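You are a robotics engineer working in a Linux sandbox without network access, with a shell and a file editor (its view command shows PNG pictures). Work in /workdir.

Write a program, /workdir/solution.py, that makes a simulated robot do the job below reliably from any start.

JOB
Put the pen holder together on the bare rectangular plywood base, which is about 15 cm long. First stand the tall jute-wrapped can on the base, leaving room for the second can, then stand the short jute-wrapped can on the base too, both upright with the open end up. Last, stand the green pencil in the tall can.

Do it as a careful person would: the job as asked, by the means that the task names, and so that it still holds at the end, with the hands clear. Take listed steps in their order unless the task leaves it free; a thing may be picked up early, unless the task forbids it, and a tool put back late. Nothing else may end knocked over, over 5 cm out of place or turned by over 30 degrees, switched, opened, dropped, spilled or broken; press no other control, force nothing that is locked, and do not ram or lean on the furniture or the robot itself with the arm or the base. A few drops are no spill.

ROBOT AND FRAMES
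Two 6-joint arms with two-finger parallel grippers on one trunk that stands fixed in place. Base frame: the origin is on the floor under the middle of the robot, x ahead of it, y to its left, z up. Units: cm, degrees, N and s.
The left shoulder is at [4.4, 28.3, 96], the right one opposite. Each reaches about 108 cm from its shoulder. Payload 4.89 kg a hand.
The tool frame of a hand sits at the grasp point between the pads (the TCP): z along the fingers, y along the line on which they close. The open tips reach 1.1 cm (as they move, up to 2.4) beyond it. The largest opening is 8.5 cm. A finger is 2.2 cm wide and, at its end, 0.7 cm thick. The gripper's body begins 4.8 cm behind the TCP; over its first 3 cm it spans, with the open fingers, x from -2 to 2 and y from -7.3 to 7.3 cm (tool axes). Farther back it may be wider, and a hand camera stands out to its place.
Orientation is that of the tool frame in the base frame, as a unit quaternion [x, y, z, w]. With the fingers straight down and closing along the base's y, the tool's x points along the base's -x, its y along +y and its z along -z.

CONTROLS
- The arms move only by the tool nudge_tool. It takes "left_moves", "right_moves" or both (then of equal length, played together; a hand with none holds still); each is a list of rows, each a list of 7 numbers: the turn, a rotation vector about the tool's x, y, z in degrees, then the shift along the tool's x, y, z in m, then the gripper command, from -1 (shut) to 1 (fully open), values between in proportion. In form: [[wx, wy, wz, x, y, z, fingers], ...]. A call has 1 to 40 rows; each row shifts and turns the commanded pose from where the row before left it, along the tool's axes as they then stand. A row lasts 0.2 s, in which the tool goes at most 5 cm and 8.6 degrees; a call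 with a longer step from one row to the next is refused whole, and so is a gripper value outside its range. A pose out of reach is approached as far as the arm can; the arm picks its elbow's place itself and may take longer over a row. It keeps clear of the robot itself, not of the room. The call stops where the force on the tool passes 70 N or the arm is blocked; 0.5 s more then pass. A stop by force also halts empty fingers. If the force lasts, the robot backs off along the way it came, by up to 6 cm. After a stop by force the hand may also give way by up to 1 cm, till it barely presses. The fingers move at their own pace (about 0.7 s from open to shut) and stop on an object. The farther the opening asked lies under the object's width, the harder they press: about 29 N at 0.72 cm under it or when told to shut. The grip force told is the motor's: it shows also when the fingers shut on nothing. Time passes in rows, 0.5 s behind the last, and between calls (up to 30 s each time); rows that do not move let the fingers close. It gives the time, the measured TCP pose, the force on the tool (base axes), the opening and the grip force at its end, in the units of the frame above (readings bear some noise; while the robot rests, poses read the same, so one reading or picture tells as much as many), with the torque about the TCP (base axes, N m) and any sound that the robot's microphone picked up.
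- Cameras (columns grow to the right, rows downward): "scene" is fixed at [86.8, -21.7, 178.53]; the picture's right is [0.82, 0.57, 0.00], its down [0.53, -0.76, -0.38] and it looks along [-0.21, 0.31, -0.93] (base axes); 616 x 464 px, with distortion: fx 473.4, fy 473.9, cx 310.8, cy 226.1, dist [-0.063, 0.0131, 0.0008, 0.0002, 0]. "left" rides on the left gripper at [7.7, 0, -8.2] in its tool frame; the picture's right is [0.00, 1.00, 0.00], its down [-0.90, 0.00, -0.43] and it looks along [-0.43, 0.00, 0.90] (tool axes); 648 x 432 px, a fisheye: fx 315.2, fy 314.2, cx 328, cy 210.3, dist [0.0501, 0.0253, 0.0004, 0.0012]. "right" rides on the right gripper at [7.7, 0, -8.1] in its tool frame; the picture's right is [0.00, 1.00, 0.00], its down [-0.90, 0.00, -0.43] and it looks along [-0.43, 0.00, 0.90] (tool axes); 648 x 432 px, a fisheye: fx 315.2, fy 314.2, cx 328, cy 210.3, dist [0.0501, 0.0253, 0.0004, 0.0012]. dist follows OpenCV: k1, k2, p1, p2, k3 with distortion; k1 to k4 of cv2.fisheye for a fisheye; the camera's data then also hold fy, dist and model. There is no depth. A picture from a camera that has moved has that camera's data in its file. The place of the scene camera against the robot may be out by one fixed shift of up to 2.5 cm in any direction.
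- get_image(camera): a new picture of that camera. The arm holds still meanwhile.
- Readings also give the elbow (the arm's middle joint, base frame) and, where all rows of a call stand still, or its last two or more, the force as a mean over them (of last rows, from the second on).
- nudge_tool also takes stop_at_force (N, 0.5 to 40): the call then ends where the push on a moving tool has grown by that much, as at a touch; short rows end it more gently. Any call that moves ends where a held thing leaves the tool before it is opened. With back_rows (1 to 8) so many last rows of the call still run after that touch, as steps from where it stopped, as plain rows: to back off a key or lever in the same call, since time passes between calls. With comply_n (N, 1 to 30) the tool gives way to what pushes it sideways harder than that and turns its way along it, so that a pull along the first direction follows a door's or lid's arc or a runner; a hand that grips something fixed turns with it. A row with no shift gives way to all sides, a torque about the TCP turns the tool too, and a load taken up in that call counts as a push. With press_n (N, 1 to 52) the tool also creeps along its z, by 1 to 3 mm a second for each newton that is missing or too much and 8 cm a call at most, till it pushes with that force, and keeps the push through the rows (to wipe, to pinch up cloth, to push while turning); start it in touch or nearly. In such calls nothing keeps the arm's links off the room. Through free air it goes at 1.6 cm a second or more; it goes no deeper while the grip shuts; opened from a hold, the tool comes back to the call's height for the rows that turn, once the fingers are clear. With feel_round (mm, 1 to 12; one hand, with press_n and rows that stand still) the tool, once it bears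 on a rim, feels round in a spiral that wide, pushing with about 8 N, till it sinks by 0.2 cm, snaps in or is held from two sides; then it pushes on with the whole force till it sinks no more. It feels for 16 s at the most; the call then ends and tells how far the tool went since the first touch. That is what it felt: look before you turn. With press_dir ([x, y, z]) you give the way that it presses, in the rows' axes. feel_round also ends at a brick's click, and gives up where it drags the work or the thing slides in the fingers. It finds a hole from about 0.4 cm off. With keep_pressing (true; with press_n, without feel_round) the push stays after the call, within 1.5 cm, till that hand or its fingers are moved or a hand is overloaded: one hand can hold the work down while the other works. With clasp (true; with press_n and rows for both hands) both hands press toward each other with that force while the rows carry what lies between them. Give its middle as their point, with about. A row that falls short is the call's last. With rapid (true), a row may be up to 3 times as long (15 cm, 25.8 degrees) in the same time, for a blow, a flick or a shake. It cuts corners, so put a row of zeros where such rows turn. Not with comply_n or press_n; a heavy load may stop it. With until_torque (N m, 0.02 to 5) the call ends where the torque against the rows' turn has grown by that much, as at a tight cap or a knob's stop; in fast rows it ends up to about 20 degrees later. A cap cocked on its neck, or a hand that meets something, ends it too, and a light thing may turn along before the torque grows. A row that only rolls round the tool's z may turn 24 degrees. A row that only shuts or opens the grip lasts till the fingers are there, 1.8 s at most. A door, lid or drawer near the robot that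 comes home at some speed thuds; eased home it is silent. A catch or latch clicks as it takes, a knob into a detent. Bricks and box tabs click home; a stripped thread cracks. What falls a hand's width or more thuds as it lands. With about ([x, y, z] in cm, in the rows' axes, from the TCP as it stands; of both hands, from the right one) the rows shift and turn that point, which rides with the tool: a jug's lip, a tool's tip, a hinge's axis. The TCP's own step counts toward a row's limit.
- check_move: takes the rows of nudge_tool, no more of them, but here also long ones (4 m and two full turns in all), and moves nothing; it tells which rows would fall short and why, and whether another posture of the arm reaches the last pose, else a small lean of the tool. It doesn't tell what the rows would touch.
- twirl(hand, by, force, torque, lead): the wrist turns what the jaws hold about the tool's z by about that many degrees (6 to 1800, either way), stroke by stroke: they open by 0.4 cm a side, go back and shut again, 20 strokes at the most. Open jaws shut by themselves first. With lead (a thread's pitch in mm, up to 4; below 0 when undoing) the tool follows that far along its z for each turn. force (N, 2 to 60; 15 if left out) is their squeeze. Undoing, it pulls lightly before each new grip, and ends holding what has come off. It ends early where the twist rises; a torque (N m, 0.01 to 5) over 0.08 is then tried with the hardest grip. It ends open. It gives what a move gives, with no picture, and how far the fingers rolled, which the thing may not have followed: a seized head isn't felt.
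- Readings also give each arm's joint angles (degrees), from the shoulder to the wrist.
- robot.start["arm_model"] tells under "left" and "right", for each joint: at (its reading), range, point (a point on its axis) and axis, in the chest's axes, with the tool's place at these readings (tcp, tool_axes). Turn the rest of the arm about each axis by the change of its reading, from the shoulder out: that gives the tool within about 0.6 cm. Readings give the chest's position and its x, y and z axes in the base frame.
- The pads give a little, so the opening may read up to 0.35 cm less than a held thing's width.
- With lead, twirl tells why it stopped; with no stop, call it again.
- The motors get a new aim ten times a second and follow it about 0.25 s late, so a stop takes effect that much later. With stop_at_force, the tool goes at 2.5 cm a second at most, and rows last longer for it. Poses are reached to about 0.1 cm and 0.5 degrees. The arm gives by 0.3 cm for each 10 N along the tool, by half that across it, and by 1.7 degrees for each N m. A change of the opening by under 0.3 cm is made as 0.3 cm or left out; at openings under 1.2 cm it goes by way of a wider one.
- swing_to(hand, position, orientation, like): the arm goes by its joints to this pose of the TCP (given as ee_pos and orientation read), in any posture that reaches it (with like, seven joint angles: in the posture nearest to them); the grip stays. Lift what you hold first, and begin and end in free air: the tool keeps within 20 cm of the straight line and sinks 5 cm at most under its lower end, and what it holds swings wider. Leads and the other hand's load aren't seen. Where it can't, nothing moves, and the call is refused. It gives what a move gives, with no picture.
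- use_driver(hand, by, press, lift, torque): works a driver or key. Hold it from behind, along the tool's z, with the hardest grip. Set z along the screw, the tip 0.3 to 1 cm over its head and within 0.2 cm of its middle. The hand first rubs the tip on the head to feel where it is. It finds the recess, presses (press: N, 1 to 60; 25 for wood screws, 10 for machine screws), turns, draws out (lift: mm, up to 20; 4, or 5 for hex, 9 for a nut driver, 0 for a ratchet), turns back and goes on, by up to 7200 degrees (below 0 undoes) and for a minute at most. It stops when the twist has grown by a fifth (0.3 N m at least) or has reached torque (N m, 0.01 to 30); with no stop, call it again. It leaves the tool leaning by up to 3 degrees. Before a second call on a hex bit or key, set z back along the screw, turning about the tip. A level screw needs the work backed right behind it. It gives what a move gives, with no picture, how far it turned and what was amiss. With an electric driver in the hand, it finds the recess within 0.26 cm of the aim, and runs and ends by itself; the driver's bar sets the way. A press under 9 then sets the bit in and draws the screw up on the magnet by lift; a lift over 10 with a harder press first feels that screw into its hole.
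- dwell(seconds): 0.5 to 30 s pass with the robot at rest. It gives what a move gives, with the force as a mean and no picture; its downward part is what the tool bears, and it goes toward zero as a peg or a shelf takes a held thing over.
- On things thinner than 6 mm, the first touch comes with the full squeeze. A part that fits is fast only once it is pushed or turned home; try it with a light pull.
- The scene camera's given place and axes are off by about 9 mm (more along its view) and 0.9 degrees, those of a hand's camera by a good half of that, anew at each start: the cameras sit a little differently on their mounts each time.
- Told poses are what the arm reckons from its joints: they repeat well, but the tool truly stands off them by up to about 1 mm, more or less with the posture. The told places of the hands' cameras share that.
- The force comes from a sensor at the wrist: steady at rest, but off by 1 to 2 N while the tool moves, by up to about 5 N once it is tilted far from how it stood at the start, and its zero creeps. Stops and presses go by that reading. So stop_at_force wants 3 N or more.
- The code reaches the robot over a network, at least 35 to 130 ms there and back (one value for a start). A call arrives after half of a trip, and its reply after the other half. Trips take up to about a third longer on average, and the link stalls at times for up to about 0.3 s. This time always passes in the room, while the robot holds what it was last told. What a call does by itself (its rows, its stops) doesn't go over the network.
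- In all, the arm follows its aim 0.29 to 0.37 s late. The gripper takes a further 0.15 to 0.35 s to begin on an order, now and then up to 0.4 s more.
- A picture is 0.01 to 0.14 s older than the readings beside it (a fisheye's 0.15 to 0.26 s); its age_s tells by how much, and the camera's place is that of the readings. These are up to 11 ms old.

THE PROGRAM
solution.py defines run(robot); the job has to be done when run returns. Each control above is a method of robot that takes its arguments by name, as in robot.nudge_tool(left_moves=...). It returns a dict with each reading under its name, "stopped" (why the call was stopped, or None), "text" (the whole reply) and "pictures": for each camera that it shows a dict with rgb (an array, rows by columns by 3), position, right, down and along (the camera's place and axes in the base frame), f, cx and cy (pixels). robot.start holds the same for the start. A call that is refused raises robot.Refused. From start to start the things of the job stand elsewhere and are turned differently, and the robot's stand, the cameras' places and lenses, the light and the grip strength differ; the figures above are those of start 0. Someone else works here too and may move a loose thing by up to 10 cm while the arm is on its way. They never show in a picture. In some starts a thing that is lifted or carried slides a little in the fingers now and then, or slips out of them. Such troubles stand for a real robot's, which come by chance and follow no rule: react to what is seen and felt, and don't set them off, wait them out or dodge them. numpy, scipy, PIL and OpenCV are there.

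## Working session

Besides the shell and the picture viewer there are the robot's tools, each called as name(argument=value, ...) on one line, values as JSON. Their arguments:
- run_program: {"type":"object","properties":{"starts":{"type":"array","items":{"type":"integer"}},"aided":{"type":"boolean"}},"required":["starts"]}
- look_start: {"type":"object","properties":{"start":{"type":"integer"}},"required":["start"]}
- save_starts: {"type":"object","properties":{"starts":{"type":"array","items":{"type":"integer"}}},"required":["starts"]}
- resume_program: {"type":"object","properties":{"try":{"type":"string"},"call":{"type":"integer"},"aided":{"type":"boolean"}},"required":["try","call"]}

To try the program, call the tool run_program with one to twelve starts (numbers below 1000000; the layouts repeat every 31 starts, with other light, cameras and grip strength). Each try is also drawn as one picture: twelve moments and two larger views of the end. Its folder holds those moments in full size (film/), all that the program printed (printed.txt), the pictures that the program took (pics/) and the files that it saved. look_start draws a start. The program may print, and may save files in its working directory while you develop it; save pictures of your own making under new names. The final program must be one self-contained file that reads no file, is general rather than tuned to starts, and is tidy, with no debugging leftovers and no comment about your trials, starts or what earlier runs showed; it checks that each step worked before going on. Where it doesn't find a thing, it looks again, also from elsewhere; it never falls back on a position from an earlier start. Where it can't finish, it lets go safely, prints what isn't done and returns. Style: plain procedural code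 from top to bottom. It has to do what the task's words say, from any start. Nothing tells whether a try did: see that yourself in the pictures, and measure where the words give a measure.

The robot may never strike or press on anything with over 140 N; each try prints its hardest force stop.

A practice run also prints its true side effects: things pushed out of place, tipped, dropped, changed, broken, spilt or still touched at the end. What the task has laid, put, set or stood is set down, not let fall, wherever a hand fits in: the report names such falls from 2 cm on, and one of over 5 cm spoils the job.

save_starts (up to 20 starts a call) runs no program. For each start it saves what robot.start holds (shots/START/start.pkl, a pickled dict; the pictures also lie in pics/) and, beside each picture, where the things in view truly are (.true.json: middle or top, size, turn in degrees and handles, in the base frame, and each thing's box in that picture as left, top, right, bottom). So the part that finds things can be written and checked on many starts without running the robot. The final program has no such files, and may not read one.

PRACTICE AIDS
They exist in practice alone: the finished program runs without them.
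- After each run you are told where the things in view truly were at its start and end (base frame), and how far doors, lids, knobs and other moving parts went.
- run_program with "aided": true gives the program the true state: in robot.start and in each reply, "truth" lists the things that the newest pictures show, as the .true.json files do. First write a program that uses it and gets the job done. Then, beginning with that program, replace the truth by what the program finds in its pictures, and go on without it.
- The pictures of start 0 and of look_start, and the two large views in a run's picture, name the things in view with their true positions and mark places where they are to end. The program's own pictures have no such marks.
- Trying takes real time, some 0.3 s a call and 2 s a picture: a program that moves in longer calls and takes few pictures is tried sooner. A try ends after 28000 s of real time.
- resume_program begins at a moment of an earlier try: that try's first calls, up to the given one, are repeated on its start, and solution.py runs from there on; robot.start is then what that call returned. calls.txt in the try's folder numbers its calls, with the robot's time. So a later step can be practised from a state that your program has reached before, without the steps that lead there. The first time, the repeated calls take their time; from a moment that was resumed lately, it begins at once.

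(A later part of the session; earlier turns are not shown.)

```bash
cd /workdir; cat src/d_job.py src/e_dev.py; cat moves.py
```

```text
# ---------------------------------------------------------------- looking

def take_picture(world, camera):
    return world["robot"].get_image(camera=camera)["pictures"][camera]


def settle(world):
    """Lets the arm come to rest, so that pictures and readings agree."""
    world["reading"] = world["robot"].dwell(seconds=0.5)


def place_change(name, a, b):
    """About how far any part of a thing has moved between two places."""
    turn = min(np.linalg.norm(a[1] - b[1]), np.linalg.norm(a[1] + b[1]))
    return np.linalg.norm(a[0] - b[0]) + turn * LENGTH[name] / 2


def note_place(world, view, name, place):
    """Takes over a place that differs from the known one by more than this view could be wrong."""
    known = world["places"].get(name)
    doubt = pixel_size(view, place[0]) * (4 if name == PENCIL else 2.5)
    if known is None or place_change(name, known, place) > doubt:
        world["places"][name] = place


def note_things(world, view):
    """Updates the places of the things that the view shows, and returns their names."""
    found = {BASE: find_base(world, view)}
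    if found[BASE]:
        note_place(world, view, BASE, found[BASE])
    found.update(find_cans(world, view))
    if not (world["held"] and world["held"][0] == PENCIL):
        found[PENCIL] = find_lying_pencil(world, view)
    seen = {name for name, place in found.items() if place}
    for name in seen:
        note_place(world, view, name, found[name])
    return seen


def look(world, *cameras):
    """Takes new pictures and returns the names of the things found in them."""
    settle(world)
    seen = set()
    for camera in cameras:
        world["views"][camera] = make_view(world, camera, take_picture(world, camera))
        seen |= note_things(world, world["views"][camera])
    return seen


def survey(world, ahead):
    """Looks over the table from several sides, calibrates the cameras and finds the things; tells whether it could."""
    scene_picture = take_picture(world, "scene")
    world["error"] = dict.fromkeys(CAMERAS, np.zeros(6))
    shots = []
    for hand, side in (("right", -1), ("left", 1)):
        move(world, hand, [[ahead - 10, 28 * side, world["robot"].start[hand + "_ee_pos"][2], 180 - 15 * side, -20]])
        settle(world)
        shots.append((hand, take_picture(world, hand)))
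    world["table"] = rough_table_height(corrected(scene_picture, np.zeros(6)),
                                        [corrected(picture, np.zeros(6)) for _, picture in shots])
    for hand, side in (("right", -1), ("left", 1)):
        use_hand(world, hand)
        for height, turn, pitch in ((28, 55, -5), (24, 135, 48)):
            travel(world, hand, np.array([ahead, 13 * side, world["table"] + height, 180 + turn * side, pitch]))
            settle(world)
            shots.append((hand, take_picture(world, hand)))
    if not calibrate(world, scene_picture, shots):
        return False
    views = [make_view(world, camera, picture) for camera, picture in [("scene", scene_picture)] + shots]
    for view in views:
        note_things(world, view)
    world["clutter"] = map_clutter(world, views)
    return True


def search(world, name):
    """Looks for a thing where it was last seen, from several sides, and then all over the table."""
    stops = [((x, y), 30, None) for x, y in ((78, 22), (100, 18), (72, 0), (100, -18), (78, -25))]
    if name in world["places"]:
        last = world["places"][name][0][:2]
        stops = [(last, 28, None)] + [(last, 28, side) for side in (0, 90, 180, 270)] + stops
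    for (x, y), distance, side in stops:
        hand = world["hand"]
        if flat_distance(np.array([x, y]), world["arm"][hand]["foot"]) > 95 or side is not None:
            hand = "left" if y > 0 else "right"
        use_hand(world, hand)
        poses, costs = viewing_poses(world, hand, (x, y, world["table"] + 3), distance, (-20, -5, 10, 25, 40, 55, 70))
        sight = tool_axes(poses) @ world["arm"][hand]["camera"][1]
        costs += 40 * np.linalg.norm(sight - (-UP if side is None else unit(level(side) - UP)), axis=1)
        if np.isfinite(costs.min()):
            travel(world, hand, poses[costs.argmin()])
        if name in look(world, "scene", hand):
            return True
        fallen = name in CANS and find_fallen_can(world, world["views"][hand], name)
        if fallen:
            world["places"][name] = fallen
            return True
    return False


# ---------------------------------------------------------------- picking and placing

def is_holding(world, name):
    return abs(world["reading"][world["hand"] + "_opening"] - 2 * RADIUS[name]) < (0.35 if name == PENCIL else 0.6)


def let_go(world, name):
    """Opens the fingers and draws the hand back."""
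    hand = world["hand"]
    if world["held"]:
        world["places"][name], world["held"] = held_place(world), None
    set_fingers(world, hand, release_opening(name))
    move(world, hand, [stand_off(hand_pose(world, hand), 9)], step=1.5)
    set_fingers(world, hand, FULL_OPENING)


def is_still_there(world, name, place):
    hand = world["hand"]
    if name in look(world, hand):
        return place_change(name, place, world["places"][name]) < (0.7 if name == PENCIL else 0.35)
    view = world["views"][hand]
    if name == PENCIL:
        shaft = place[0] + np.linspace(-6, 6, 25)[:, None, None] * place[1] + 0.2 * ring(place[1], 4)
        return np.mean(np.any(sample(view, view["green"], shaft) > 0.1, axis=1)) > 0.8
    if is_upright(place):
        return False
    return any(points_at(view, outline, place[0] + place[1] * LENGTH[name] / 2) for outline in copper_outlines(view))


def reach_for(world, name, pose):
    """Brings the open hand round the thing in stages. Backs off if a look on the way shows it elsewhere."""
    hand, place = world["hand"], world["places"][name]
    if not travel(world, hand, stand_off(pose, 9)) or not is_still_there(world, name, place):
        return False
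    world["opening"][hand] = working_opening(name)
    for height in (4.0, 1.3) if name == PENCIL else (5.0, 0.0):
        stopped = move(world, hand, [stand_off(pose, height)], step=0.5, stop_at_force=6)
        if stopped or not is_still_there(world, name, place):
            move(world, hand, [stand_off(pose, 9)])
            set_fingers(world, hand, FULL_OPENING)
            return False
    return True


def grip(world, name, pose):
    """Closes the fingers on the thing and lifts it a little; tells whether they hold it."""
    hand = world["hand"]
    if name == PENCIL:
        lower_to_touch(world, hand, pose, 0.8)
        move(world, hand, [shifted(hand_pose(world, hand), 0.18 * UP)], step=0.5)
    set_fingers(world, hand, 0.0)
    if not is_holding(world, name):
        let_go(world, name)
        return False
    centre, axis = world["places"].pop(name)
    position, axes = hand_frame(world, hand)
    centre, axis = (centre - position) @ axes * [1, 0, 1], unit(axis @ axes * [1, 0, 1])
    world["held"] = (name, (centre, -axis if name == PENCIL and axis[0] < 0 else axis))
    move(world, hand, [shifted(hand_pose(world, hand), CARRY_HEIGHT * UP)], step=1.2)
    return True


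def pick(world, name):
    """Plans the thing's next move and picks it up. Returns the pose and resting place planned for it, or None."""
    places = world["places"]
    for _ in range(6):
        _, take, put, rest = plan_transfer(world, places, name, goal_place(world, places, name, world["tall_end"]))
        if take is None:
            return None
        use_hand(world, HANDS[int(take[5])])
        if reach_for(world, name, take[:5]):
            return (put[:5], rest) if grip(world, name, take[:5]) else None
        if name not in look(world, "scene", world["hand"]):
            return None
    return None


def check_held_can(world):
    """Looks round and measures how the can sits in the fingers; tells whether it is still in them."""
    hand, (name, (centre, axis)) = world["hand"], world["held"]
    look(world, hand)
    view, (position, axes) = world["views"][hand], hand_frame(world, hand)
    to_mouth = axis * (LENGTH[name] / 2 - MOUTH_DEPTH)
    expected = position + axes @ (centre + to_mouth)
    for outline in copper_outlines(view):
        if len(outline) > 150 and points_at(view, outline, expected):
            mouth, _, share = fit_mouth(view, outline, lambda n: (n, axes @ axis), expected)
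            if share > 0.5 and np.linalg.norm(mouth - expected) < 5:
                world["held"] = (name, ((mouth - position) @ axes - to_mouth, axis))
    return is_holding(world, name)


def pose_for(world, place, planned):
    """The pose, with the planned heading, in which the hand has its load at this place."""
    centre, axis = world["held"][1]
    pose = np.array(planned)
    if is_upright(place):
        pose[4] = np.degrees(np.arctan2(axis[0], -axis[2]))
    pose[:3] = place[0] - tool_axes(pose) @ centre
    return pose


def load_height(world):
    """The height of the load's lowest point over the table."""
    return rod_points(world["held"][0], held_place(world))[:, 2].min() - world["table"]


def room_below(world):
    """How far the load is, seen from above, from anything but flat ground."""
    name = world["held"][0]
    return ground_plan(world, world["places"], name).query(rod_points(name, held_place(world))[:, :2])[0].min()


def set_down(world):
    """Lowers the load until it bears on what is under it, and lets go."""
    hand = world["hand"]
    pose = shifted(hand_pose(world, hand), -load_height(world) * UP)
    if load_height(world) < 3 or not move(world, hand, [shifted(pose, 2.2 * UP)], step=0.4, stop_at_force=4):
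        lower_to_touch(world, hand, pose, 0.8)
    let_go(world, world["held"][0])


def carry_can(world, planned, rest):
    """Carries the can low over the table to its place, in short legs with a look after each, and sets it down."""
    hand, (name, first_hold) = world["hand"], world["held"]
    route = []
    for _ in range(40):
        if not check_held_can(world):
            let_go(world, name)
            return
        if place_change(name, first_hold, world["held"][1]) > 1.2 and room_below(world) > 1.5:
            break
        if load_height(world) < CARRY_HEIGHT - 0.4:
            move(world, hand, [shifted(hand_pose(world, hand), (CARRY_HEIGHT - load_height(world)) * UP)], step=1.2)
        goal = rest or goal_place(world, world["places"], name, world["tall_end"])
        above = shifted(pose_for(world, goal, planned), (CARRY_HEIGHT - (0 if rest else BASE_THICKNESS)) * UP)
        if pose_distance(hand_pose(world, hand), above) < 0.25:
            break
        if len(route) == 0 or pose_distance(route[-1], above) > 0.3:
            route = plan_route(world, hand, above)
            if route is None:
                break
        count = int(np.clip(room_below(world), 3, 12) / 1.4)
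        move(world, hand, route[:count], step=2)
        route = route[count:]
    set_down(world)


def watch_pencil(world):
    """Measures how the pencil sits in the fingers with the other hand's camera; tells whether it could."""
    hand, watcher = world["hand"], other_hand(world["hand"])
    position, axes = hand_frame(world, hand)
    centre, axis = held_place(world)
    poses, costs = viewing_poses(world, watcher, centre - 7 * axis, 34, (-45, -30, 80))
    costs += 40 * (1 - np.abs(tool_axes(poses) @ world["arm"][watcher]["camera"][1] @ axes[:, 1]))
    along, across = np.meshgrid(np.arange(-13, 4, 0.15), np.arange(-9, 9, 0.15))
    plane = centre + along[..., None] * axis + across[..., None] * np.cross(axes[:, 1], axis)
    for index in np.argsort(costs)[:4]:
        if not np.isfinite(costs[index]) or not travel(world, watcher, poses[index]):
            continue
        look(world, watcher)
        for middle, direction, length in green_lines(world["views"][watcher], plane):
            direction = direction * np.sign(direction @ axis)
            if length > 6 and np.linalg.norm(np.cross(position - middle, direction)) < 4:
                middle = middle + direction * (GREEN_LENGTH - length) / 2
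                world["held"] = (PENCIL, ((middle - position) @ axes, direction @ axes))
                return True
    return False


def carry_pencil(world, planned, rest):
    """Lays the pencil down at its resting place, or lowers it into the tall can until it stands on the floor."""
    hand, places = world["hand"], world["places"]
    if rest:
        travel(world, hand, shifted(pose_for(world, rest, planned), CARRY_HEIGHT * UP))
    else:
        for attempt in range(5):
            goal = goal_place(world, places, PENCIL, world["tall_end"])
            above = shifted(pose_for(world, goal, planned), (LENGTH[TALL] - CAN_FLOOR + 3) * UP)
            if attempt and pose_distance(hand_pose(world, hand), above) < 0.8:
                break
            travel(world, hand, above)
            if not is_holding(world, PENCIL):
                break
            watch_pencil(world)
    if is_holding(world, PENCIL):
        set_down(world)
    else:
        let_go(world, PENCIL)


# ---------------------------------------------------------------- the job

def is_done(world, name, tolerance):
    places = world["places"]
    if name not in places or not is_upright(places[name]):
        return False
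    if name == PENCIL:
        return flat_distance(places[PENCIL][0], places[TALL][0]) < MOUTH_RADIUS
    return flat_distance(places[name][0], goal_place(world, places, name, world["tall_end"])[0]) < tolerance


def locate(world, name):
    """Makes sure of a thing's place with new pictures; tells whether it was found."""
    if name == PENCIL and is_done(world, PENCIL, None):
        look(world, *CAMERAS)
        standing = find_standing_pencil(world, [world["views"][camera] for camera in CAMERAS])
        if standing:
            world["places"][PENCIL] = standing
            return True
    return name in look(world, "scene", world["hand"]) or search(world, name)


def do_step(world, name):
    """Brings a thing to where it belongs, again if need be; tells whether it was seen there."""
    for attempt in range(8):
        if not locate(world, name):
            return False
        if is_done(world, name, 0.45 + 0.05 * attempt):
            return True
        plan = pick(world, name)
        if plan is None:
            search(world, name)
        elif name == PENCIL:
            carry_pencil(world, *plan)
        else:
            carry_can(world, *plan)
    return False


def do_job(world):
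    """Returns what is not done, or None."""
    if not (survey(world, 81) or survey(world, 76)):
        return "nothing is done: the table could not be measured"
    for name in (BASE, TALL, SHORT, PENCIL):
        if name not in world["places"] and not search(world, name):
            return f"nothing is done: the {name} was not found"
    world["tall_end"] = choose_tall_end(world)
    for name in (TALL, SHORT, PENCIL):
        if not do_step(world, name):
            return f"the {name} is not in its place"
    return None


def run(robot):
    world = {
        "robot": robot, "reading": robot.start, "hand": None, "held": None, "places": {}, "views": {},
        "arm": {hand: arm_dimensions(robot.start, hand) for hand in HANDS}, "clutter": np.zeros((0, 3)),
        "heading": dict.fromkeys(HANDS, 180.0), "opening": dict.fromkeys(HANDS, FULL_OPENING),
    }
    problem = do_job(world)
    for hand in (other_hand(world["hand"]), world["hand"]):
        park(world, hand)
    print(problem or "Done: both cans stand on the base and the pencil stands in the tall can.")


# ---- development wrapper (not part of the final program)
import pickle, time
_run = run
_KEY = {'tall jute-wrapped can': TALL, 'short jute-wrapped can': SHORT, 'pencil': PENCIL, 'plywood base': BASE}
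class _Spy:
    def __init__(s, r):
        s.r = r; s.start = r.start; s.Refused = r.Refused; s.n = 0; s.last = {}; s.rd = r.start; s.log = []
        s.note('start', r.start, {})
    def note(s, fn, out, kw):
        import sys
        f = sys._getframe(2); w = None; stack = []
        while f:
            w = w or f.f_locals.get('world'); stack.append(f.f_code.co_name); f = f.f_back
        stack = '<'.join(stack[:stack.index('run')]) if 'run' in stack else ''
        if 'left_ee_pos' in out: s.rd = out
        h = w and w['hand']
        if out.get('stopped') and 'as much as was asked' not in out['stopped']: print(f'  #{s.n} STOP', stack, out['stopped'])
        for line in out['text'].splitlines():
            if 'sound' in line or 'heard' in line: print(f'  #{s.n}', line)
        for t in out.get('truth') or []:
            n = _KEY.get(t['name'], t['name']); v = (t['centre'], t.get('yaw'), t.get('tilt'))
            if n in s.last and s.last[n] != v and n != 'button':
                extra = ''
                if h:
                    R = Rotation.from_quat(s.rd[h + '_orientation']).as_matrix()
                    extra = f"in {h} {np.round((np.array(t['centre']) - s.rd[h + '_ee_pos']) @ R, 2)} open {s.rd[h + '_opening']}"
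                print(f"  #{s.n} t={s.rd['time_s']} {stack}: TRUE {n} {v} {t.get('foot_top_z')} {extra}")
            s.last[n] = v
        if out.get('pictures'):
            s.log.append(dict(n=s.n, stack=stack, pictures=out['pictures'], truth=out.get('truth'), held=w and w['held'],
                              places=w and dict(w['places']), hand=h, cal=w and 'table_points' in w and {k: w[k] for k in ('table', 'error', 'table_points', 'clutter')}, reading={k: v for k, v in s.rd.items() if k not in ('pictures', 'truth')}))
    def __getattr__(s, fn):
        def call(**kw):
            out = getattr(s.r, fn)(**kw); s.n += 1; s.note(fn, out, kw); return out
        return call
def _fmt(x):
    if isinstance(x, (tuple, list)): return '(' + ' '.join(map(_fmt, x)) + ')'
    return f'{x:.2f}' if isinstance(x, float) else str(x)
def _trace(fn, only=None):
    f = globals()[fn]
    def g(world, *a, **k):
        r = f(world, *a, **k)
        if only is None or only(r):
            extra = ''
            if fn == 'look':
                for n in sorted(r):
                    t = world['robot'].last.get(n)
                    if t and flat_distance(np.array(t[0]), world['places'][n][0]) > 0.3: extra += f" ERR {n} {world['places'][n][0] - t[0]}"
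                r0 = sorted(r)
            if fn in ('watch_pencil', 'check_held_can', 'grip') and world['held']: extra = _fmt(world['held'][1])
            if fn == 'survey': extra = f"table {world['table']:.2f} {len(world.get('table_points', []))} clutter {len(world['clutter'])} " + _fmt(list(world['places'].items()))
            print(f"#{world['robot'].n} {fn}", _fmt([x for x in a if not isinstance(x, dict)]) if fn not in ('plan_transfer', 'find_standing_pencil') else '', '->', _fmt(r), extra)
        return r
    globals()[fn] = g
for _f in 'look survey search reach_for grip plan_transfer check_held_can watch_pencil do_step let_go lower_to_touch find_standing_pencil'.split(): _trace(_f)
_trace('travel', lambda r: not r); _trace('plan_route', lambda r: r is None)
def run(robot):
    np.set_printoptions(precision=2, suppress=True, linewidth=200)
    spy = _Spy(robot)
    import contextlib
    try:
        with open('trace.txt', 'w') as f, contextlib.redirect_stdout(f): _run(spy)
    finally:
        pickle.dump(spy.log, open('log.pkl', 'wb'))
        print('cpu', round(time.process_time(), 1))
import re,sys,glob,numpy as np
for f in sys.argv[1:]:
    inh={}
    for l in open(f+'/trace.txt'):
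        m=re.match(r'\s+#(\d+) t=(\S+) (\S*): TRUE (.*?) \((.*?)\) .*in \w+ \[(.*)\] open (\S+)',l)
        if m and m[4]!='button':
            n=m[4]; op=float(m[7]); p=np.array(m[6].split(),float)
            held=(abs(op-5.6)<.5 and 'can' in n or op<1 and n=='pencil') and np.linalg.norm(p)<9
            if held:
                if n in inh and np.linalg.norm(inh[n]-p)>.3: print(f,'SLIDE',inh[n],l.strip()[:170])
                inh[n]=p
            else:
                if not m[3].startswith('set_fingers<put') and not(n=='pencil' and 'put_down' in m[3] and op>1): print(f,l.strip()[:170])
                inh.pop(n,None)
        elif re.search('STOP|sound|ERR|travel .*False|plan_route|search|(grip|do_step|watch_pencil|check_held_can|lower_to_touch) .*False|^the|^nothing',l): print(f,l.strip()[:200])
```

run_program(starts=[0,1,7], aided=true)

```text
start 0: the program ran to its end; ended at 455 s after 356 calls; force stops 0; side effects: none; picture: runs/005_start0/film.png
truly, at the start (base frame, cm): tall jute-wrapped can middle [99.3, 15.5, 83.8], turned 171.0 degrees; plywood base middle [92.6, 3.2, 78.3], turned -174.0 degrees; short jute-wrapped can middle [93.2, -7.4, 81.5], turned 21.0 degrees; pencil middle [81.0, 19.1, 78.4], turned 58.0 degrees
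truly, at the end (base frame, cm): tall jute-wrapped can middle [96.0, 3.7, 84.4], turned 171.0 degrees; plywood base middle [92.6, 3.2, 78.3], turned -174.0 degrees; short jute-wrapped can middle [89.3, 3.0, 82.1], turned 29.0 degrees; pencil middle [97.6, 3.0, 88.1], turned -20.0 degrees
truly, parts that move: glue gun trigger turns from 0 (shut) to 24 (open) degrees: -0 at the start, -0 to -0 on the way, -0 at the end; loaded hot glue stick slides from 0 (shut) to 46 (open) mm: 0 at the start, 0 to 0 on the way, 0 at the end
cpu 25.9

start 1: the program ran to its end; ended at 271 s after 203 calls; force stops 0; side effects: none; picture: runs/005_start1/film.png
truly, at the start (base frame, cm): tall jute-wrapped can middle [98.7, 2.4, 83.8], turned -135.0 degrees; plywood base middle [84.0, 3.0, 78.3], turned 77.0 degrees; short jute-wrapped can middle [80.1, -26.0, 81.5], turned 89.0 degrees; pencil middle [83.6, -9.8, 78.4], turned -177.0 degrees
truly, at the end (base frame, cm): tall jute-wrapped can middle [83.3, 0.1, 84.4], turned -143.0 degrees; plywood base middle [84.0, 3.0, 78.3], turned 77.0 degrees; short jute-wrapped can middle [84.9, 6.1, 82.1], turned 66.0 degrees; pencil middle [81.7, 0.9, 88.1], turned 140.0 degrees
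truly, parts that move: glue gun trigger turns from 0 (shut) to 24 (open) degrees: -0 at the start, -0 to -0 on the way, -0 at the end; loaded hot glue stick slides from 0 (shut) to 46 (open) mm: 0 at the start, 0 to 0 on the way, 0 at the end
cpu 17.7

start 7: the program ran to its end; ended at 325 s after 245 calls; force stops 0; side effects: none; picture: runs/005_start7/film.png
truly, at the start (base frame, cm): tall jute-wrapped can middle [73.5, 29.6, 83.8], turned -3.0 degrees; plywood base middle [89.3, -7.8, 78.3], turned -146.0 degrees; short jute-wrapped can middle [90.3, -24.3, 81.5], turned 40.0 degrees; pencil middle [74.9, 16.6, 78.4], turned 132.0 degrees
truly, at the end (base frame, cm): tall jute-wrapped can middle [92.3, -6.4, 84.4], turned 0.0 degrees; plywood base middle [89.3, -7.8, 78.3], turned -146.0 degrees; short jute-wrapped can middle [86.5, -9.7, 82.1], turned 40.0 degrees; pencil middle [92.9, -8.0, 88.1], turned 99.0 degrees
truly, parts that move: glue gun trigger turns from 0 (shut) to 24 (open) degrees: -0 at the start, -0 to -0 on the way, -0 at the end; loaded hot glue stick slides from 0 (shut) to 46 (open) mm: 0 at the start, 0 to 0 on the way, 0 at the end
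cpu 19.3
```

```bash
cd /workdir; grep -v "TRUE" runs/005_start0/trace.txt | cut -c1-260
```

```text
#21 survey (81) -> True table 77.94 225 clutter 125 ((base ([92.65  3.24 78.54] [0.99 0.11 0.  ])) (pencil ([81.21 19.51 78.32] [-0.53 -0.85  0.  ])) (tall can ([99.27 15.39 83.79] [0. 0. 1.])) (short can ([93.15 -7.54 81.44] [0. 0. 1.])))
#21 plan_transfer  -> (0.00 [99.27 15.39 86.94 15.   35.    0.    5.    0.  ] [95.98  3.62 87.54 15.   35.    0.    5.    0.  ] None) 
#21 plan_transfer  -> (0.10 [93.15 -7.54 82.24  0.   35.    0.    5.    0.1 ] [89.32  2.87 82.84  7.5  35.    0.    5.    0.  ] None) 
#21 plan_transfer  -> (4.53 [ 83.88  23.75  80.67  57.74 -25.     0.     4.     0.88] [93.71  3.01 93.15 15.   65.    0.    4.    3.43] None) 
#21 plan_transfer  -> (0.00 [99.27 15.39 86.94 15.   35.    0.    5.    0.  ] [89.32  2.87 87.54 15.   35.    0.    5.    0.  ] None) 
#21 plan_transfer  -> (inf None None None) 
#21 plan_transfer  -> (4.44 [ 83.88  23.75  80.67  57.74 -25.     0.     4.     0.88] [87.05  2.26 93.15 15.   65.    0.    4.    3.34] None) 
#24 look (scene left) -> {'short can', 'pencil', 'base', 'tall can'}  ERR pencil [ 0.21  0.41 -0.08]
#24 plan_transfer  -> (0.00 [99.27 15.39 86.94 15.   35.    0.    5.    0.  ] [95.98  3.62 87.54 15.   35.    0.    5.    0.  ] None) 
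#28 look (left) -> {'tall can', 'base'} 
#31 look (left) -> {'tall can', 'short can'} 
#34 look (left) -> {'tall can'} 
#34 reach_for (tall can [99.27 15.39 86.94 15.   35.  ]) -> True 
#36 grip (tall can [99.27 15.39 86.94 15.   35.  ]) -> True ([-1.81  0.    2.64] [ 0.58 -0.   -0.82])
#38 look (left) -> set() 
#38 check_held_can () -> True ([-1.66  0.16  2.52] [ 0.58 -0.   -0.82])
#41 look (left) -> {'short can'} 
#41 check_held_can () -> True ([-1.69  0.2   2.53] [ 0.58 -0.   -0.82])
#44 look (left) -> {'short can'} 
#44 check_held_can () -> True ([-1.67  0.19  2.51] [ 0.58 -0.   -0.82])
#47 look (left) -> set() 
#47 check_held_can () -> True ([-1.69  0.18  2.53] [ 0.58 -0.   -0.82])
#50 look (left) -> set() 
#50 check_held_can () -> True ([-1.67  0.17  2.55] [ 0.58 -0.   -0.82])
#53 look (left) -> set() 
#53 check_held_can () -> True ([-1.66  0.17  2.57] [ 0.58 -0.   -0.82])
#54 lower_to_touch (left [95.8   3.7  86.84 15.08 35.34] 0.80) -> True 
#57 let_go (tall can) -> None 
#60 look (scene left) -> {'tall can', 'short can', 'base'} 
#60 do_step (tall can) -> True 
#63 look (scene left) -> {'tall can', 'short can', 'base'} 
#63 plan_transfer  -> (0.10 [93.15 -7.54 82.24  0.   35.    0.    5.    0.1 ] [89.24  2.82 82.84  7.5  35.    0.    5.    0.  ] None) 
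#66 look (left) -> {'tall can', 'short can', 'base'} 
#69 look (left) -> {'tall can', 'short can', 'base'} 
#72 look (left) -> {'short can'} 
#72 reach_for (short can [93.15 -7.54 82.24  0.   35.  ]) -> True 
#74 grip (short can [93.15 -7.54 82.24  0.   35.  ]) -> True ([-0.53 -0.    0.6 ] [ 0.57  0.   -0.82])
#76 look (left) -> set() 
#76 check_held_can () -> True ([-0.37  0.16  0.45] [ 0.57  0.   -0.82])
#79 look (left) -> set() 
#79 check_held_can () -> True ([-0.39  0.13  0.46] [ 0.57  0.   -0.82])
#82 look (left) -> {'base'} 
#82 check_held_can () -> True ([-0.36  0.14  0.46] [ 0.57  0.   -0.82])
#85 look (left) -> {'base'} 
#85 check_held_can () -> True ([-0.39  0.17  0.42] [ 0.57  0.   -0.82])
#88 look (left) -> {'base'} 
#88 check_held_can () -> True ([-0.35  0.15  0.47] [ 0.57  0.   -0.82])
#91 look (left) -> set() 
#91 check_held_can () -> True ([-0.38  0.15  0.46] [ 0.57  0.   -0.82])
#94 look (left) -> set() 
#94 check_held_can () -> True ([-0.37  0.17  0.46] [ 0.57  0.   -0.82])
#97 look (left) -> {'tall can'} 
#97 check_held_can () -> True ([-0.36  0.14  0.45] [ 0.57  0.   -0.82])
#98 lower_to_touch (left [89.3   2.98 82.02  7.51 34.77] 0.80) -> True 
#101 let_go (short can) -> None 
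#104 look (scene left) -> {'tall can', 'short can', 'base'} 
#104 do_step (short can) -> True 
#107 look (scene left) -> {'tall can', 'short can', 'base'} 
#111 look (scene left) -> {'short can', 'pencil', 'base', 'tall can'}  ERR pencil [ 0.21  0.41 -0.08]
#111 search (pencil) -> True 
#111 plan_transfer  -> (4.54 [ 83.88  23.75  80.67  57.74 -25.     0.     4.     0.88] [93.77  3.1  93.15 15.   65.    0.    4.    3.44] None) 
#114 look (left) -> set() 
#117 look (left) -> set() 
#119 reach_for (pencil [ 83.88  23.75  80.67  57.74 -25.  ]) -> False 
#122 look (scene left) -> {'pencil', 'tall can', 'short can', 'base'}  ERR pencil [ 0.21  0.41 -0.08]
#122 plan_transfer  -> (4.54 [ 83.88  23.75  80.67  57.74 -25.     0.     4.     0.88] [93.77  3.1  93.15 15.   65.    0.    4.    3.44] None) 
#125 look (left) -> set() 
#128 look (left) -> {'base'}  ERR base [ 0.22 -0.24  0.24]
#131 look (left) -> set() 
#133 reach_for (pencil [ 83.88  23.75  80.67  57.74 -25.  ]) -> False 
#136 look (scene left) -> {'pencil', 'tall can', 'short can', 'base'}  ERR base [ 0.22 -0.24  0.24] ERR pencil [ 0.21  0.41 -0.08]
#136 plan_transfer  -> (4.54 [ 83.88  23.75  80.67  57.74 -25.     0.     4.     0.88] [93.77  3.1  93.15 15.   65.    0.    4.    3.44] None) 
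#139 look (left) -> set() 
#142 look (left) -> set() 
#145 look (left) -> set() 
#147 reach_for (pencil [ 83.88  23.75  80.67  57.74 -25.  ]) -> False 
#150 look (scene left) -> {'pencil', 'tall can', 'short can', 'base'}  ERR base [ 0.22 -0.24  0.24] ERR pencil [ 0.21  0.41 -0.08]
#150 plan_transfer  -> (4.54 [ 83.88  23.75  80.67  57.74 -25.     0.     4.     0.88] [93.77  3.1  93.15 15.   65.    0.    4.    3.44] None) 
#153 look (left) -> set() 
#156 look (left) -> set() 
#159 look (left) -> set() 
#161 reach_for (pencil [ 83.88  23.75  80.67  57.74 -25.  ]) -> False 
#164 look (scene left) -> {'pencil', 'tall can', 'short can', 'base'}  ERR base [ 0.22 -0.24  0.24] ERR pencil [ 0.21  0.41 -0.08]
#164 plan_transfer  -> (4.54 [ 83.88  23.75  80.67  57.74 -25.     0.     4.     0.88] [93.77  3.1  93.15 15.   65.    0.    4.    3.44] None) 
#167 look (left) -> set() 
#170 look (left) -> set() 
#172 reach_for (pencil [ 83.88  23.75  80.67  57.74 -25.  ]) -> False 
#175 look (scene left) -> {'pencil', 'tall can', 'short can', 'base'}  ERR base [ 0.22 -0.24  0.24] ERR pencil [ 0.21  0.41 -0.08]
#175 plan_transfer  -> (4.54 [ 83.88  23.75  80.67  57.74 -25.     0.     4.     0.88] [93.77  3.1  93.15 15.   65.    0.    4.    3.44] None) 
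#178 look (left) -> set() 
#181 look (left) -> set() 
#184 look (left) -> set() 
#186 reach_for (pencil [ 83.88  23.75  80.67  57.74 -25.  ]) -> False 
#189 look (scene left) -> {'pencil', 'tall can', 'short can', 'base'}  ERR base [ 0.22 -0.24  0.24] ERR pencil [ 0.21  0.41 -0.08]
#193 look (scene left) -> {'tall can', 'short can', 'pencil', 'base'}  ERR base [ 0.22 -0.24  0.24] ERR pencil [ 0.21  0.41 -0.08]
#193 search (pencil) -> True 
#196 look (scene left) -> {'tall can', 'short can', 'pencil', 'base'}  ERR base [ 0.22 -0.24  0.24] ERR pencil [ 0.21  0.41 -0.08]
#196 plan_transfer  -> (4.54 [ 83.88  23.75  80.67  57.74 -25.     0.     4.     0.88] [93.77  3.1  93.15 15.   65.    0.    4.    3.44] None) 
#199 look (left) -> set() 
#202 look (left) -> set() 
#205 look (left) -> set() 
#207 reach_for (pencil [ 83.88  23.75  80.67  57.74 -25.  ]) -> False 
#210 look (scene left) -> {'pencil', 'tall can', 'short can', 'base'}  ERR base [ 0.22 -0.24  0.24] ERR pencil [ 0.21  0.41 -0.08]
#210 plan_transfer  -> (4.54 [ 83.88  23.75  80.67  57.74 -25.     0.     4.     0.88] [93.77  3.1  93.15 15.   65.    0.    4.    3.44] None) 
#213 look (left) -> set() 
#216 look (left) -> set() 
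#219 look (left) -> set() 
#221 reach_for (pencil [ 83.88  23.75  80.67  57.74 -25.  ]) -> False 
#224 look (scene left) -> {'pencil', 'tall can', 'short can', 'base'}  ERR base [ 0.22 -0.24  0.24] ERR pencil [ 0.21  0.41 -0.08]
#224 plan_transfer  -> (4.54 [ 83.88  23.75  80.67  57.74 -25.     0.     4.     0.88] [93.77  3.1  93.15 15.   65.    0.    4.    3.44] None) 
#227 look (left) -> set() 
#230 look (left) -> set() 
#233 look (left) -> set() 
#235 reach_for (pencil [ 83.88  23.75  80.67  57.74 -25.  ]) -> False 
#238 look (scene left) -> {'pencil', 'tall can', 'short can', 'base'}  ERR base [ 0.22 -0.24  0.24] ERR pencil [ 0.21  0.41 -0.08]
#238 plan_transfer  -> (4.54 [ 83.88  23.75  80.67  57.74 -25.     0.     4.     0.88] [93.77  3.1  93.15 15.   65.    0.    4.    3.44] None) 
#241 look (left) -> {'base'}  ERR base [ 0.22 -0.24  0.24]
#244 look (left) -> set() 
#246 reach_for (pencil [ 83.88  23.75  80.67  57.74 -25.  ]) -> False 
#249 look (scene left) -> {'pencil', 'tall can', 'short can', 'base'}  ERR base [ 0.22 -0.24  0.24] ERR pencil [ 0.21  0.41 -0.08]
#249 plan_transfer  -> (4.54 [ 83.88  23.75  80.67  57.74 -25.     0.     4.     0.88] [93.77  3.1  93.15 15.   65.    0.    4.    3.44] None) 
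#252 look (left) -> set() 
#255 look (left) -> set() 
#258 look (left) -> set() 
#260 reach_for (pencil [ 83.88  23.75  80.67  57.74 -25.  ]) -> False 
#263 look (scene left) -> {'pencil', 'tall can', 'short can', 'base'}  ERR base [ 0.22 -0.24  0.24] ERR pencil [ 0.21  0.41 -0.08]
#263 plan_transfer  -> (4.54 [ 83.88  23.75  80.67  57.74 -25.     0.     4.     0.88] [93.77  3.1  93.15 15.   65.    0.    4.    3.44] None) 
#266 look (left) -> set() 
#269 look (left) -> set() 
#271 reach_for (pencil [ 83.88  23.75  80.67  57.74 -25.  ]) -> False 
#274 look (scene left) -> {'pencil', 'tall can', 'short can', 'base'}  ERR base [ 0.22 -0.24  0.24] ERR pencil [ 0.21  0.41 -0.08]
#278 look (scene left) -> {'tall can', 'short can', 'pencil', 'base'}  ERR base [ 0.22 -0.24  0.24] ERR pencil [ 0.21  0.41 -0.08]
#278 search (pencil) -> True 
#281 look (scene left) -> {'tall can', 'short can', 'pencil', 'base'}  ERR base [ 0.22 -0.24  0.24] ERR pencil [ 0.21  0.41 -0.08]
#281 plan_transfer  -> (4.54 [ 83.88  23.75  80.67  57.74 -25.     0.     4.     0.88] [93.77  3.1  93.15 15.   65.    0.    4.    3.44] None) 
#284 look (left) -> set() 
#287 look (left) -> set() 
#290 look (left) -> set() 
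#292 reach_for (pencil [ 83.88  23.75  80.67  57.74 -25.  ]) -> False 
#295 look (scene left) -> {'pencil', 'tall can', 'short can', 'base'}  ERR base [ 0.22 -0.24  0.24] ERR pencil [ 0.21  0.41 -0.08]
#295 plan_transfer  -> (4.54 [ 83.88  23.75  80.67  57.74 -25.     0.     4.     0.88] [93.77  3.1  93.15 15.   65.    0.    4.    3.44] None) 
#298 look (left) -> set() 
#301 look (left) -> set() 
#303 reach_for (pencil [ 83.88  23.75  80.67  57.74 -25.  ]) -> False 
#306 look (scene left) -> {'pencil', 'tall can', 'short can', 'base'}  ERR base [ 0.22 -0.24  0.24] ERR pencil [ 0.21  0.41 -0.08]
#306 plan_transfer  -> (4.54 [ 83.88  23.75  80.67  57.74 -25.     0.     4.     0.88] [93.77  3.1  93.15 15.   65.    0.    4.    3.44] None) 
#309 look (left) -> set() 
#312 look (left) -> set() 
#314 reach_for (pencil [ 83.88  23.75  80.67  57.74 -25.  ]) -> False 
#317 look (scene left) -> {'pencil', 'tall can', 'short can', 'base'}  ERR base [ 0.22 -0.24  0.24] ERR pencil [ 0.21  0.41 -0.08]
#317 plan_transfer  -> (4.54 [ 83.88  23.75  80.67  57.74 -25.     0.     4.     0.88] [93.77  3.1  93.15 15.   65.    0.    4.    3.44] None) 
#320 look (left) -> set() 
#323 look (left) -> set() 
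#325 reach_for (pencil [ 83.88  23.75  80.67  57.74 -25.  ]) -> False 
#328 look (scene left) -> {'pencil', 'tall can', 'short can', 'base'}  ERR base [ 0.22 -0.24  0.24] ERR pencil [ 0.21  0.41 -0.08]
#328 plan_transfer  -> (4.54 [ 83.88  23.75  80.67  57.74 -25.     0.     4.     0.88] [93.77  3.1  93.15 15.   65.    0.    4.    3.44] None) 
#331 look (left) -> set() 
#334 look (left) -> set() 
#337 look (left) -> set() 
#337 reach_for (pencil [ 83.88  23.75  80.67  57.74 -25.  ]) -> True 
#338 lower_to_touch (left [ 83.88  23.75  80.67  57.74 -25.  ] 0.80) -> True 
#341 grip (pencil [ 83.88  23.75  80.67  57.74 -25.  ]) -> True ([-3.59  0.    4.43] [ 0.9   0.   -0.43])
#345 look (right) -> {'tall can', 'short can'} 
#345 watch_pencil () -> True ([-3.51  0.    4.48] [ 0.91 -0.   -0.42])
#347 lower_to_touch (left [93.65  3.12 91.62 14.93 64.77] 0.80) -> True 
#350 let_go (pencil) -> None 
#354 look (scene left right) -> {'tall can', 'short can', 'base'} 
#354 find_standing_pencil  -> ([97.47  2.88 87.97] [ 0.17 -0.1   0.98]) 
#354 do_step (pencil) -> True 
Done: both cans stand on the base and the pencil stands in the tall can.
```

View /workdir/runs/005_start0/film.png

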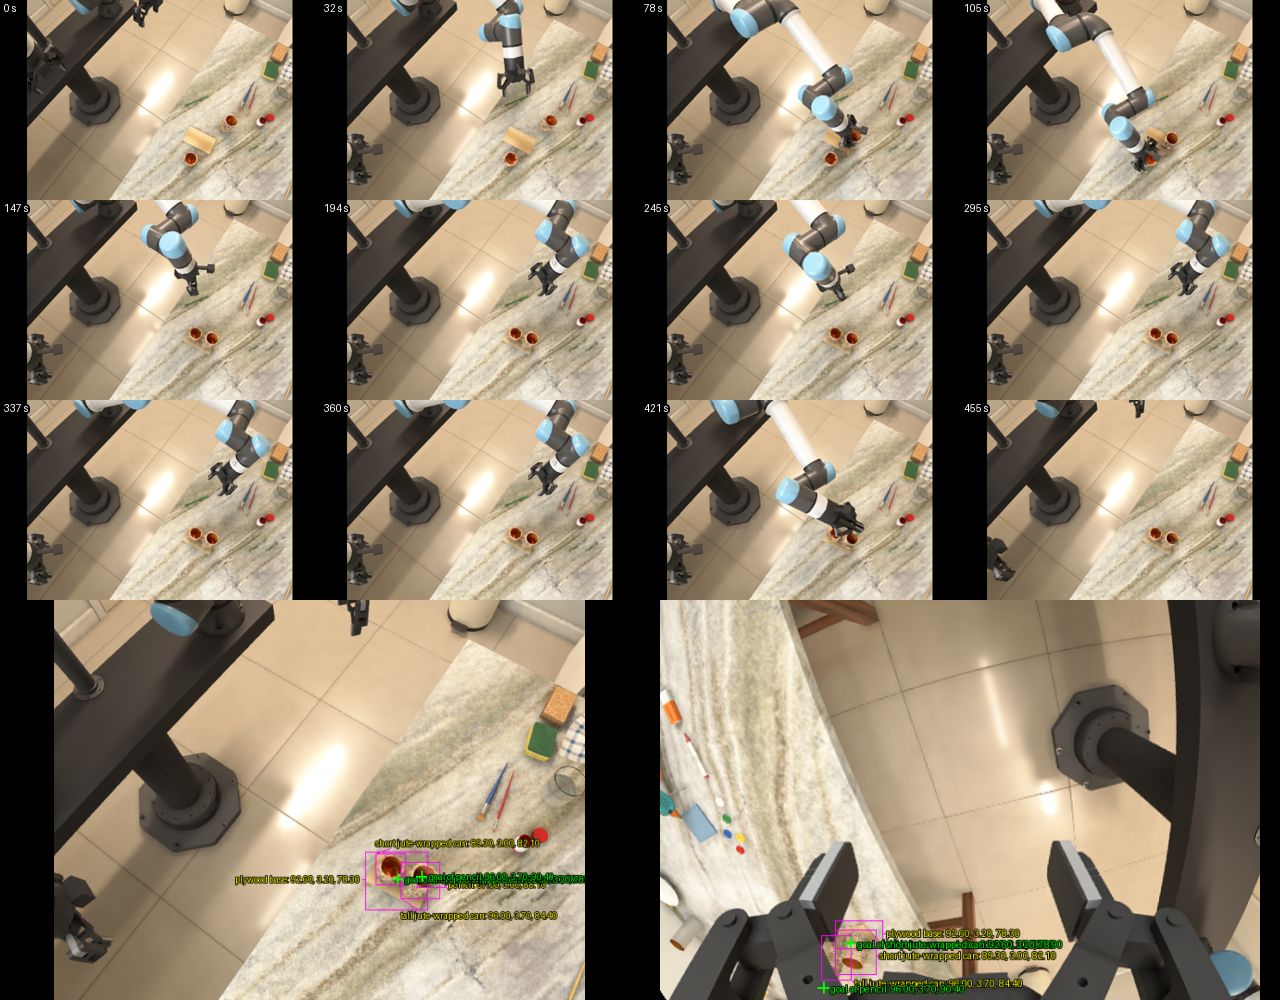

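```bash
cd /workdir; cat src/data.py; cat src/t7.py; cat sheet.py; ls runs/005_start0/pics | head -5; for s in 1 7; do echo == $s; grep -v "TRUE" runs/005_start$s/trace.txt | grep -v "look (\|check_held\|^#21 plan"| cut -c1-150; done
```

```text
import pickle,glob,sys,os,time
sys.path.insert(0,'/workdir')
from sheet import sheet
np.set_printoptions(precision=2, suppress=True, linewidth=200)
KEY = {'tall jute-wrapped can': TALL, 'short jute-wrapped can': SHORT, 'pencil': PENCIL, 'plywood base': BASE}
def frames(pat):
    for d in sorted(sum((glob.glob('/workdir/runs/'+p) for p in pat.split(',')),[])):
        if not os.path.exists(d+'/log.pkl'): continue
        log=pickle.load(open(d+'/log.pkl','rb')); name=d.split('/')[-1]
        w=log[-1].get('cal') or pickle.load(open(f'/workdir/cal/{name}.pkl','rb')); T={}
        for e in log:
            for t in e['truth'] or []:
                if t['name'] in KEY: T[KEY[t['name']]]=t
            for c,p in e['pictures'].items():
                yield name,w,e,c,corrected(p,w['error'][c]),dict(T)
for f in 'a_head b1_cam b2_see c_plan d_job data'.split(): exec(open(f'/workdir/src/{f}.py').read())
import collections
C=collections.defaultdict(list); N=collections.Counter(); cur=None
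for name,w,e,c,v,T in frames(sys.argv[1]):
    if e['n']==0 and c!='scene': continue
    if name!=cur: cur=name; world=dict(w,places={})
    world.update(held=e['held'],reading=e['reading'],hand=min(HANDS,key=lambda h:e['reading'][h+'_opening']))
    if e['held']: world['places'].pop(e['held'][0],None)
    v=make_view(world,c,e['pictures'][c])
    F={BASE:find_base(world,v),**find_cans(world,v),PENCIL:None if e['held'] and e['held'][0]==PENCIL else find_lying_pencil(world,v)}
    k=(c=='scene',e['stack'].split('<')[-1],bool(e['held'])); N[k]+=1
    for n,p in F.items():
        if p:
            note_place(world,v,n,p)
            d=flat_distance(p[0],np.array(T[n]['centre'])); a=0 if n in CANS else abs(wrap(2*(bearing(p[1])-T[n]['yaw']))/2)
            C[k,n].append((d,a))
            if d>.6 or a>2.5: print(name,e['n'],c,e['stack'][-20:],n,p[0]-T[n]['centre'],round(a,1))
for k in sorted(N):
    print(k,N[k],' | '.join(f"{n[:5]} {len(C[k,n])} {np.median(C[k,n],0)[0]:.2f} {np.max(C[k,n],0)[0]:.2f}" for n in (BASE,TALL,SHORT,PENCIL) if C[k,n]))
import sys,cv2,numpy as np,os
def sheet(ims,out,cols=3,size=(648,432),names=None):
    a=[]
    for i,im in enumerate(ims):
        s=min(size[0]/im.shape[1],size[1]/im.shape[0]); im=cv2.resize(im,None,fx=s,fy=s)
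        if im.ndim==2: im=cv2.cvtColor(im,cv2.COLOR_GRAY2BGR)
        b=np.zeros((size[1],size[0],3),np.uint8); b[:im.shape[0],:im.shape[1]]=im[:size[1],:size[0]]
        if names: cv2.putText(b,str(names[i]),(4,16),0,.5,(255,0,255),1)
        a.append(b)
    while len(a)%cols: a.append(a[0]*0)
    cv2.imwrite(out,np.vstack([np.hstack(a[i:i+cols]) for i in range(0,len(a),cols)]),[1,92])
if __name__=='__main__':
    f=sys.argv[1:]; sheet([cv2.imread(x) for x in f],'/workdir/pics/s.jpg',names=[x[-36:] for x in f])
000_left.json
000_left.png
000_right.json
000_right.png
000_scene.json
== 1
#21 survey (81) -> True table 77.97 343 clutter 354 ((base ([83.99  3.21 78.57] [0.22 0.98 0.  ])) (pencil ([82.95 -9.78 78.35] [-1.   -0.06 -0.  ])) 
#24 plan_transfer  -> (0.01 [ 98.85   2.26  86.97 322.5   35.     0.     5.     0.  ] [ 83.26  -0.06  87.57 315.    35.     0.     5.     0.  ] None) 
#33 reach_for (tall can [ 98.85   2.26  86.97 322.5   35.  ]) -> True 
#35 grip (tall can [ 98.85   2.26  86.97 322.5   35.  ]) -> True ([-1.98  0.    2.51] [ 0.57  0.   -0.82])
#53 lower_to_touch (left [ 83.35   0.    86.76 315.03  34.98] 0.80) -> True 
#56 let_go (tall can) -> None 
#59 do_step (tall can) -> True 
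#62 plan_transfer  -> (0.06 [ 79.83 -26.33  82.27 292.5   35.     0.     5.     0.  ] [ 84.51   6.54  82.87 270.    35.     0.     5.     0.  ] None) 
#65 reach_for (short can [ 79.83 -26.33  82.27 292.5   35.  ]) -> False 
#68 plan_transfer  -> (0.06 [ 79.93 -25.96  82.27 292.5   35.     0.     5.     0.  ] [ 84.51   6.54  82.87 270.    35.     0.     5.     0.  ] None) 
#77 reach_for (short can [ 79.93 -25.96  82.27 292.5   35.  ]) -> True 
#79 grip (short can [ 79.93 -25.96  82.27 292.5   35.  ]) -> True ([-0.54  0.    0.54] [ 0.57 -0.   -0.82])
#121 lower_to_touch (left [ 84.9    6.24  81.99 269.74  34.97] 0.80) -> True 
#124 let_go (short can) -> None 
#127 do_step (short can) -> True 
#130 plan_transfer  -> (6.13 [ 78.32 -10.    80.7  183.29 -25.     0.     4.     0.88] [ 81.69   1.91  93.19 307.5   65.     0.     4.     3.35] None)
#139 reach_for (pencil [ 78.32 -10.    80.7  183.29 -25.  ]) -> True 
#140 lower_to_touch (left [ 78.32 -10.    80.7  183.29 -25.  ] 0.80) -> True 
#143 grip (pencil [ 78.32 -10.    80.7  183.29 -25.  ]) -> True ([-4.03  0.    4.6 ] [ 0.91  0.   -0.42])
#147 watch_pencil () -> True ([-3.58  0.    4.37] [ 0.91  0.   -0.42])
#149 lower_to_touch (left [ 81.55   1.95  91.67 307.78  64.95] 0.80) -> True 
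#152 let_go (pencil) -> None 
#156 find_standing_pencil  -> None 
#202 search (pencil) -> False 
#202 do_step (pencil) -> False 
the pencil is not in its place
== 7
#21 survey (81) -> True table 78.01 323 clutter 148 ((pencil ([74.51 16.92 78.39] [-0.67  0.74 -0.  ])) (short can ([ 90.32 -24.32  81.51] [0. 0. 1.])
#28 search (tall can) -> True 
#28 plan_transfer  -> (0.00 [ 73.44  29.46  87.01 292.5   35.     0.     5.     0.  ] [ 92.17  -5.94  87.61 292.5   35.     0.     5.     0.  ] None) 
#36 reach_for (tall can [ 73.44  29.46  87.01 292.5   35.  ]) -> False 
#39 plan_transfer  -> (0.00 [ 73.44  29.46  87.01 292.5   35.     0.     5.     0.  ] [ 92.17  -5.94  87.61 292.5   35.     0.     5.     0.  ] None) 
#47 reach_for (tall can [ 73.44  29.46  87.01 292.5   35.  ]) -> False 
#50 plan_transfer  -> (0.00 [ 73.44  29.46  87.01 292.5   35.     0.     5.     0.  ] [ 92.17  -5.94  87.61 292.5   35.     0.     5.     0.  ] None) 
#59 reach_for (tall can [ 73.44  29.46  87.01 292.5   35.  ]) -> True 
#61 grip (tall can [ 73.44  29.46  87.01 292.5   35.  ]) -> True ([-1.76  0.    2.58] [ 0.57  0.   -0.82])
#67 lower_to_touch (left [ 76.8   26.75  89.05 292.38  34.88] 0.80) -> True 
#70 let_go (tall can) -> None 
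#73 plan_transfer  -> (0.00 [ 76.58  27.29  86.96 292.5   35.     0.     5.     0.  ] [ 92.17  -5.94  87.61 292.5   35.     0.     5.     0.  ] None) 
#81 reach_for (tall can [ 76.58  27.29  86.96 292.5   35.  ]) -> False 
#84 plan_transfer  -> (0.00 [ 76.58  27.29  86.96 292.5   35.     0.     5.     0.  ] [ 92.17  -5.94  87.61 292.5   35.     0.     5.     0.  ] None) 
#92 reach_for (tall can [ 76.58  27.29  86.96 292.5   35.  ]) -> False 
#95 plan_transfer  -> (0.00 [ 76.58  27.29  86.96 292.5   35.     0.     5.     0.  ] [ 92.17  -5.94  87.61 292.5   35.     0.     5.     0.  ] None) 
#103 reach_for (tall can [ 76.58  27.29  86.96 292.5   35.  ]) -> False 
#106 plan_transfer  -> (0.00 [ 76.58  27.29  86.96 292.5   35.     0.     5.     0.  ] [ 92.17  -5.94  87.61 292.5   35.     0.     5.     0.  ] None)
#115 reach_for (tall can [ 76.58  27.29  86.96 292.5   35.  ]) -> True 
#117 grip (tall can [ 76.58  27.29  86.96 292.5   35.  ]) -> True ([-1.8   0.    2.56] [ 0.58  0.   -0.82])
#151 lower_to_touch (left [ 92.21  -6.23  87.57 292.16  35.27] 0.80) -> True 
#154 let_go (tall can) -> None 
#157 do_step (tall can) -> True 
#160 plan_transfer  -> (0.00 [ 90.32 -24.32  82.31  37.5   35.     1.     5.     0.  ] [86.63 -9.71 82.91 37.5  35.    1.    5.    0.  ] None) 
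#169 reach_for (short can [ 90.32 -24.32  82.31  37.5   35.  ]) -> False 
#172 plan_transfer  -> (0.00 [ 88.43 -30.95  82.31  37.5   35.     1.     5.     0.  ] [86.63 -9.71 82.91 37.5  35.    1.    5.    0.  ] None) 
#181 reach_for (short can [ 88.43 -30.95  82.31  37.5   35.  ]) -> True 
#183 grip (short can [ 88.43 -30.95  82.31  37.5   35.  ]) -> True ([-0.48  0.    0.7 ] [ 0.57  0.   -0.82])
#207 lower_to_touch (right [86.54 -9.6  82.3  37.52 35.12] 0.80) -> True 
#210 let_go (short can) -> None 
#213 do_step (short can) -> True 
#216 plan_transfer  -> (5.14 [ 77.88  13.21  80.74 312.27 -25.     0.     4.     1.77] [ 90.9   -4.59  93.22 307.5   65.     0.     4.     3.36] None)
#226 reach_for (pencil [ 77.88  13.21  80.74 312.27 -25.  ]) -> True 
#227 lower_to_touch (left [ 77.88  13.21  80.74 312.27 -25.  ] 0.80) -> True 
#230 grip (pencil [ 77.88  13.21  80.74 312.27 -25.  ]) -> True ([-3.88 -0.    4.46] [ 0.91  0.   -0.42])
#234 watch_pencil () -> True ([-3.46  0.    4.18] [ 0.91  0.   -0.42])
#236 lower_to_touch (left [ 90.87  -4.56  91.52 307.13  64.91] 0.80) -> True 
#239 let_go (pencil) -> None 
#243 find_standing_pencil  -> ([92.62 -8.09 88.05] [ 0.03 -0.19  0.98]) 
#243 do_step (pencil) -> True 
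Done: both cans stand on the base and the pencil stands in the tall can.
```

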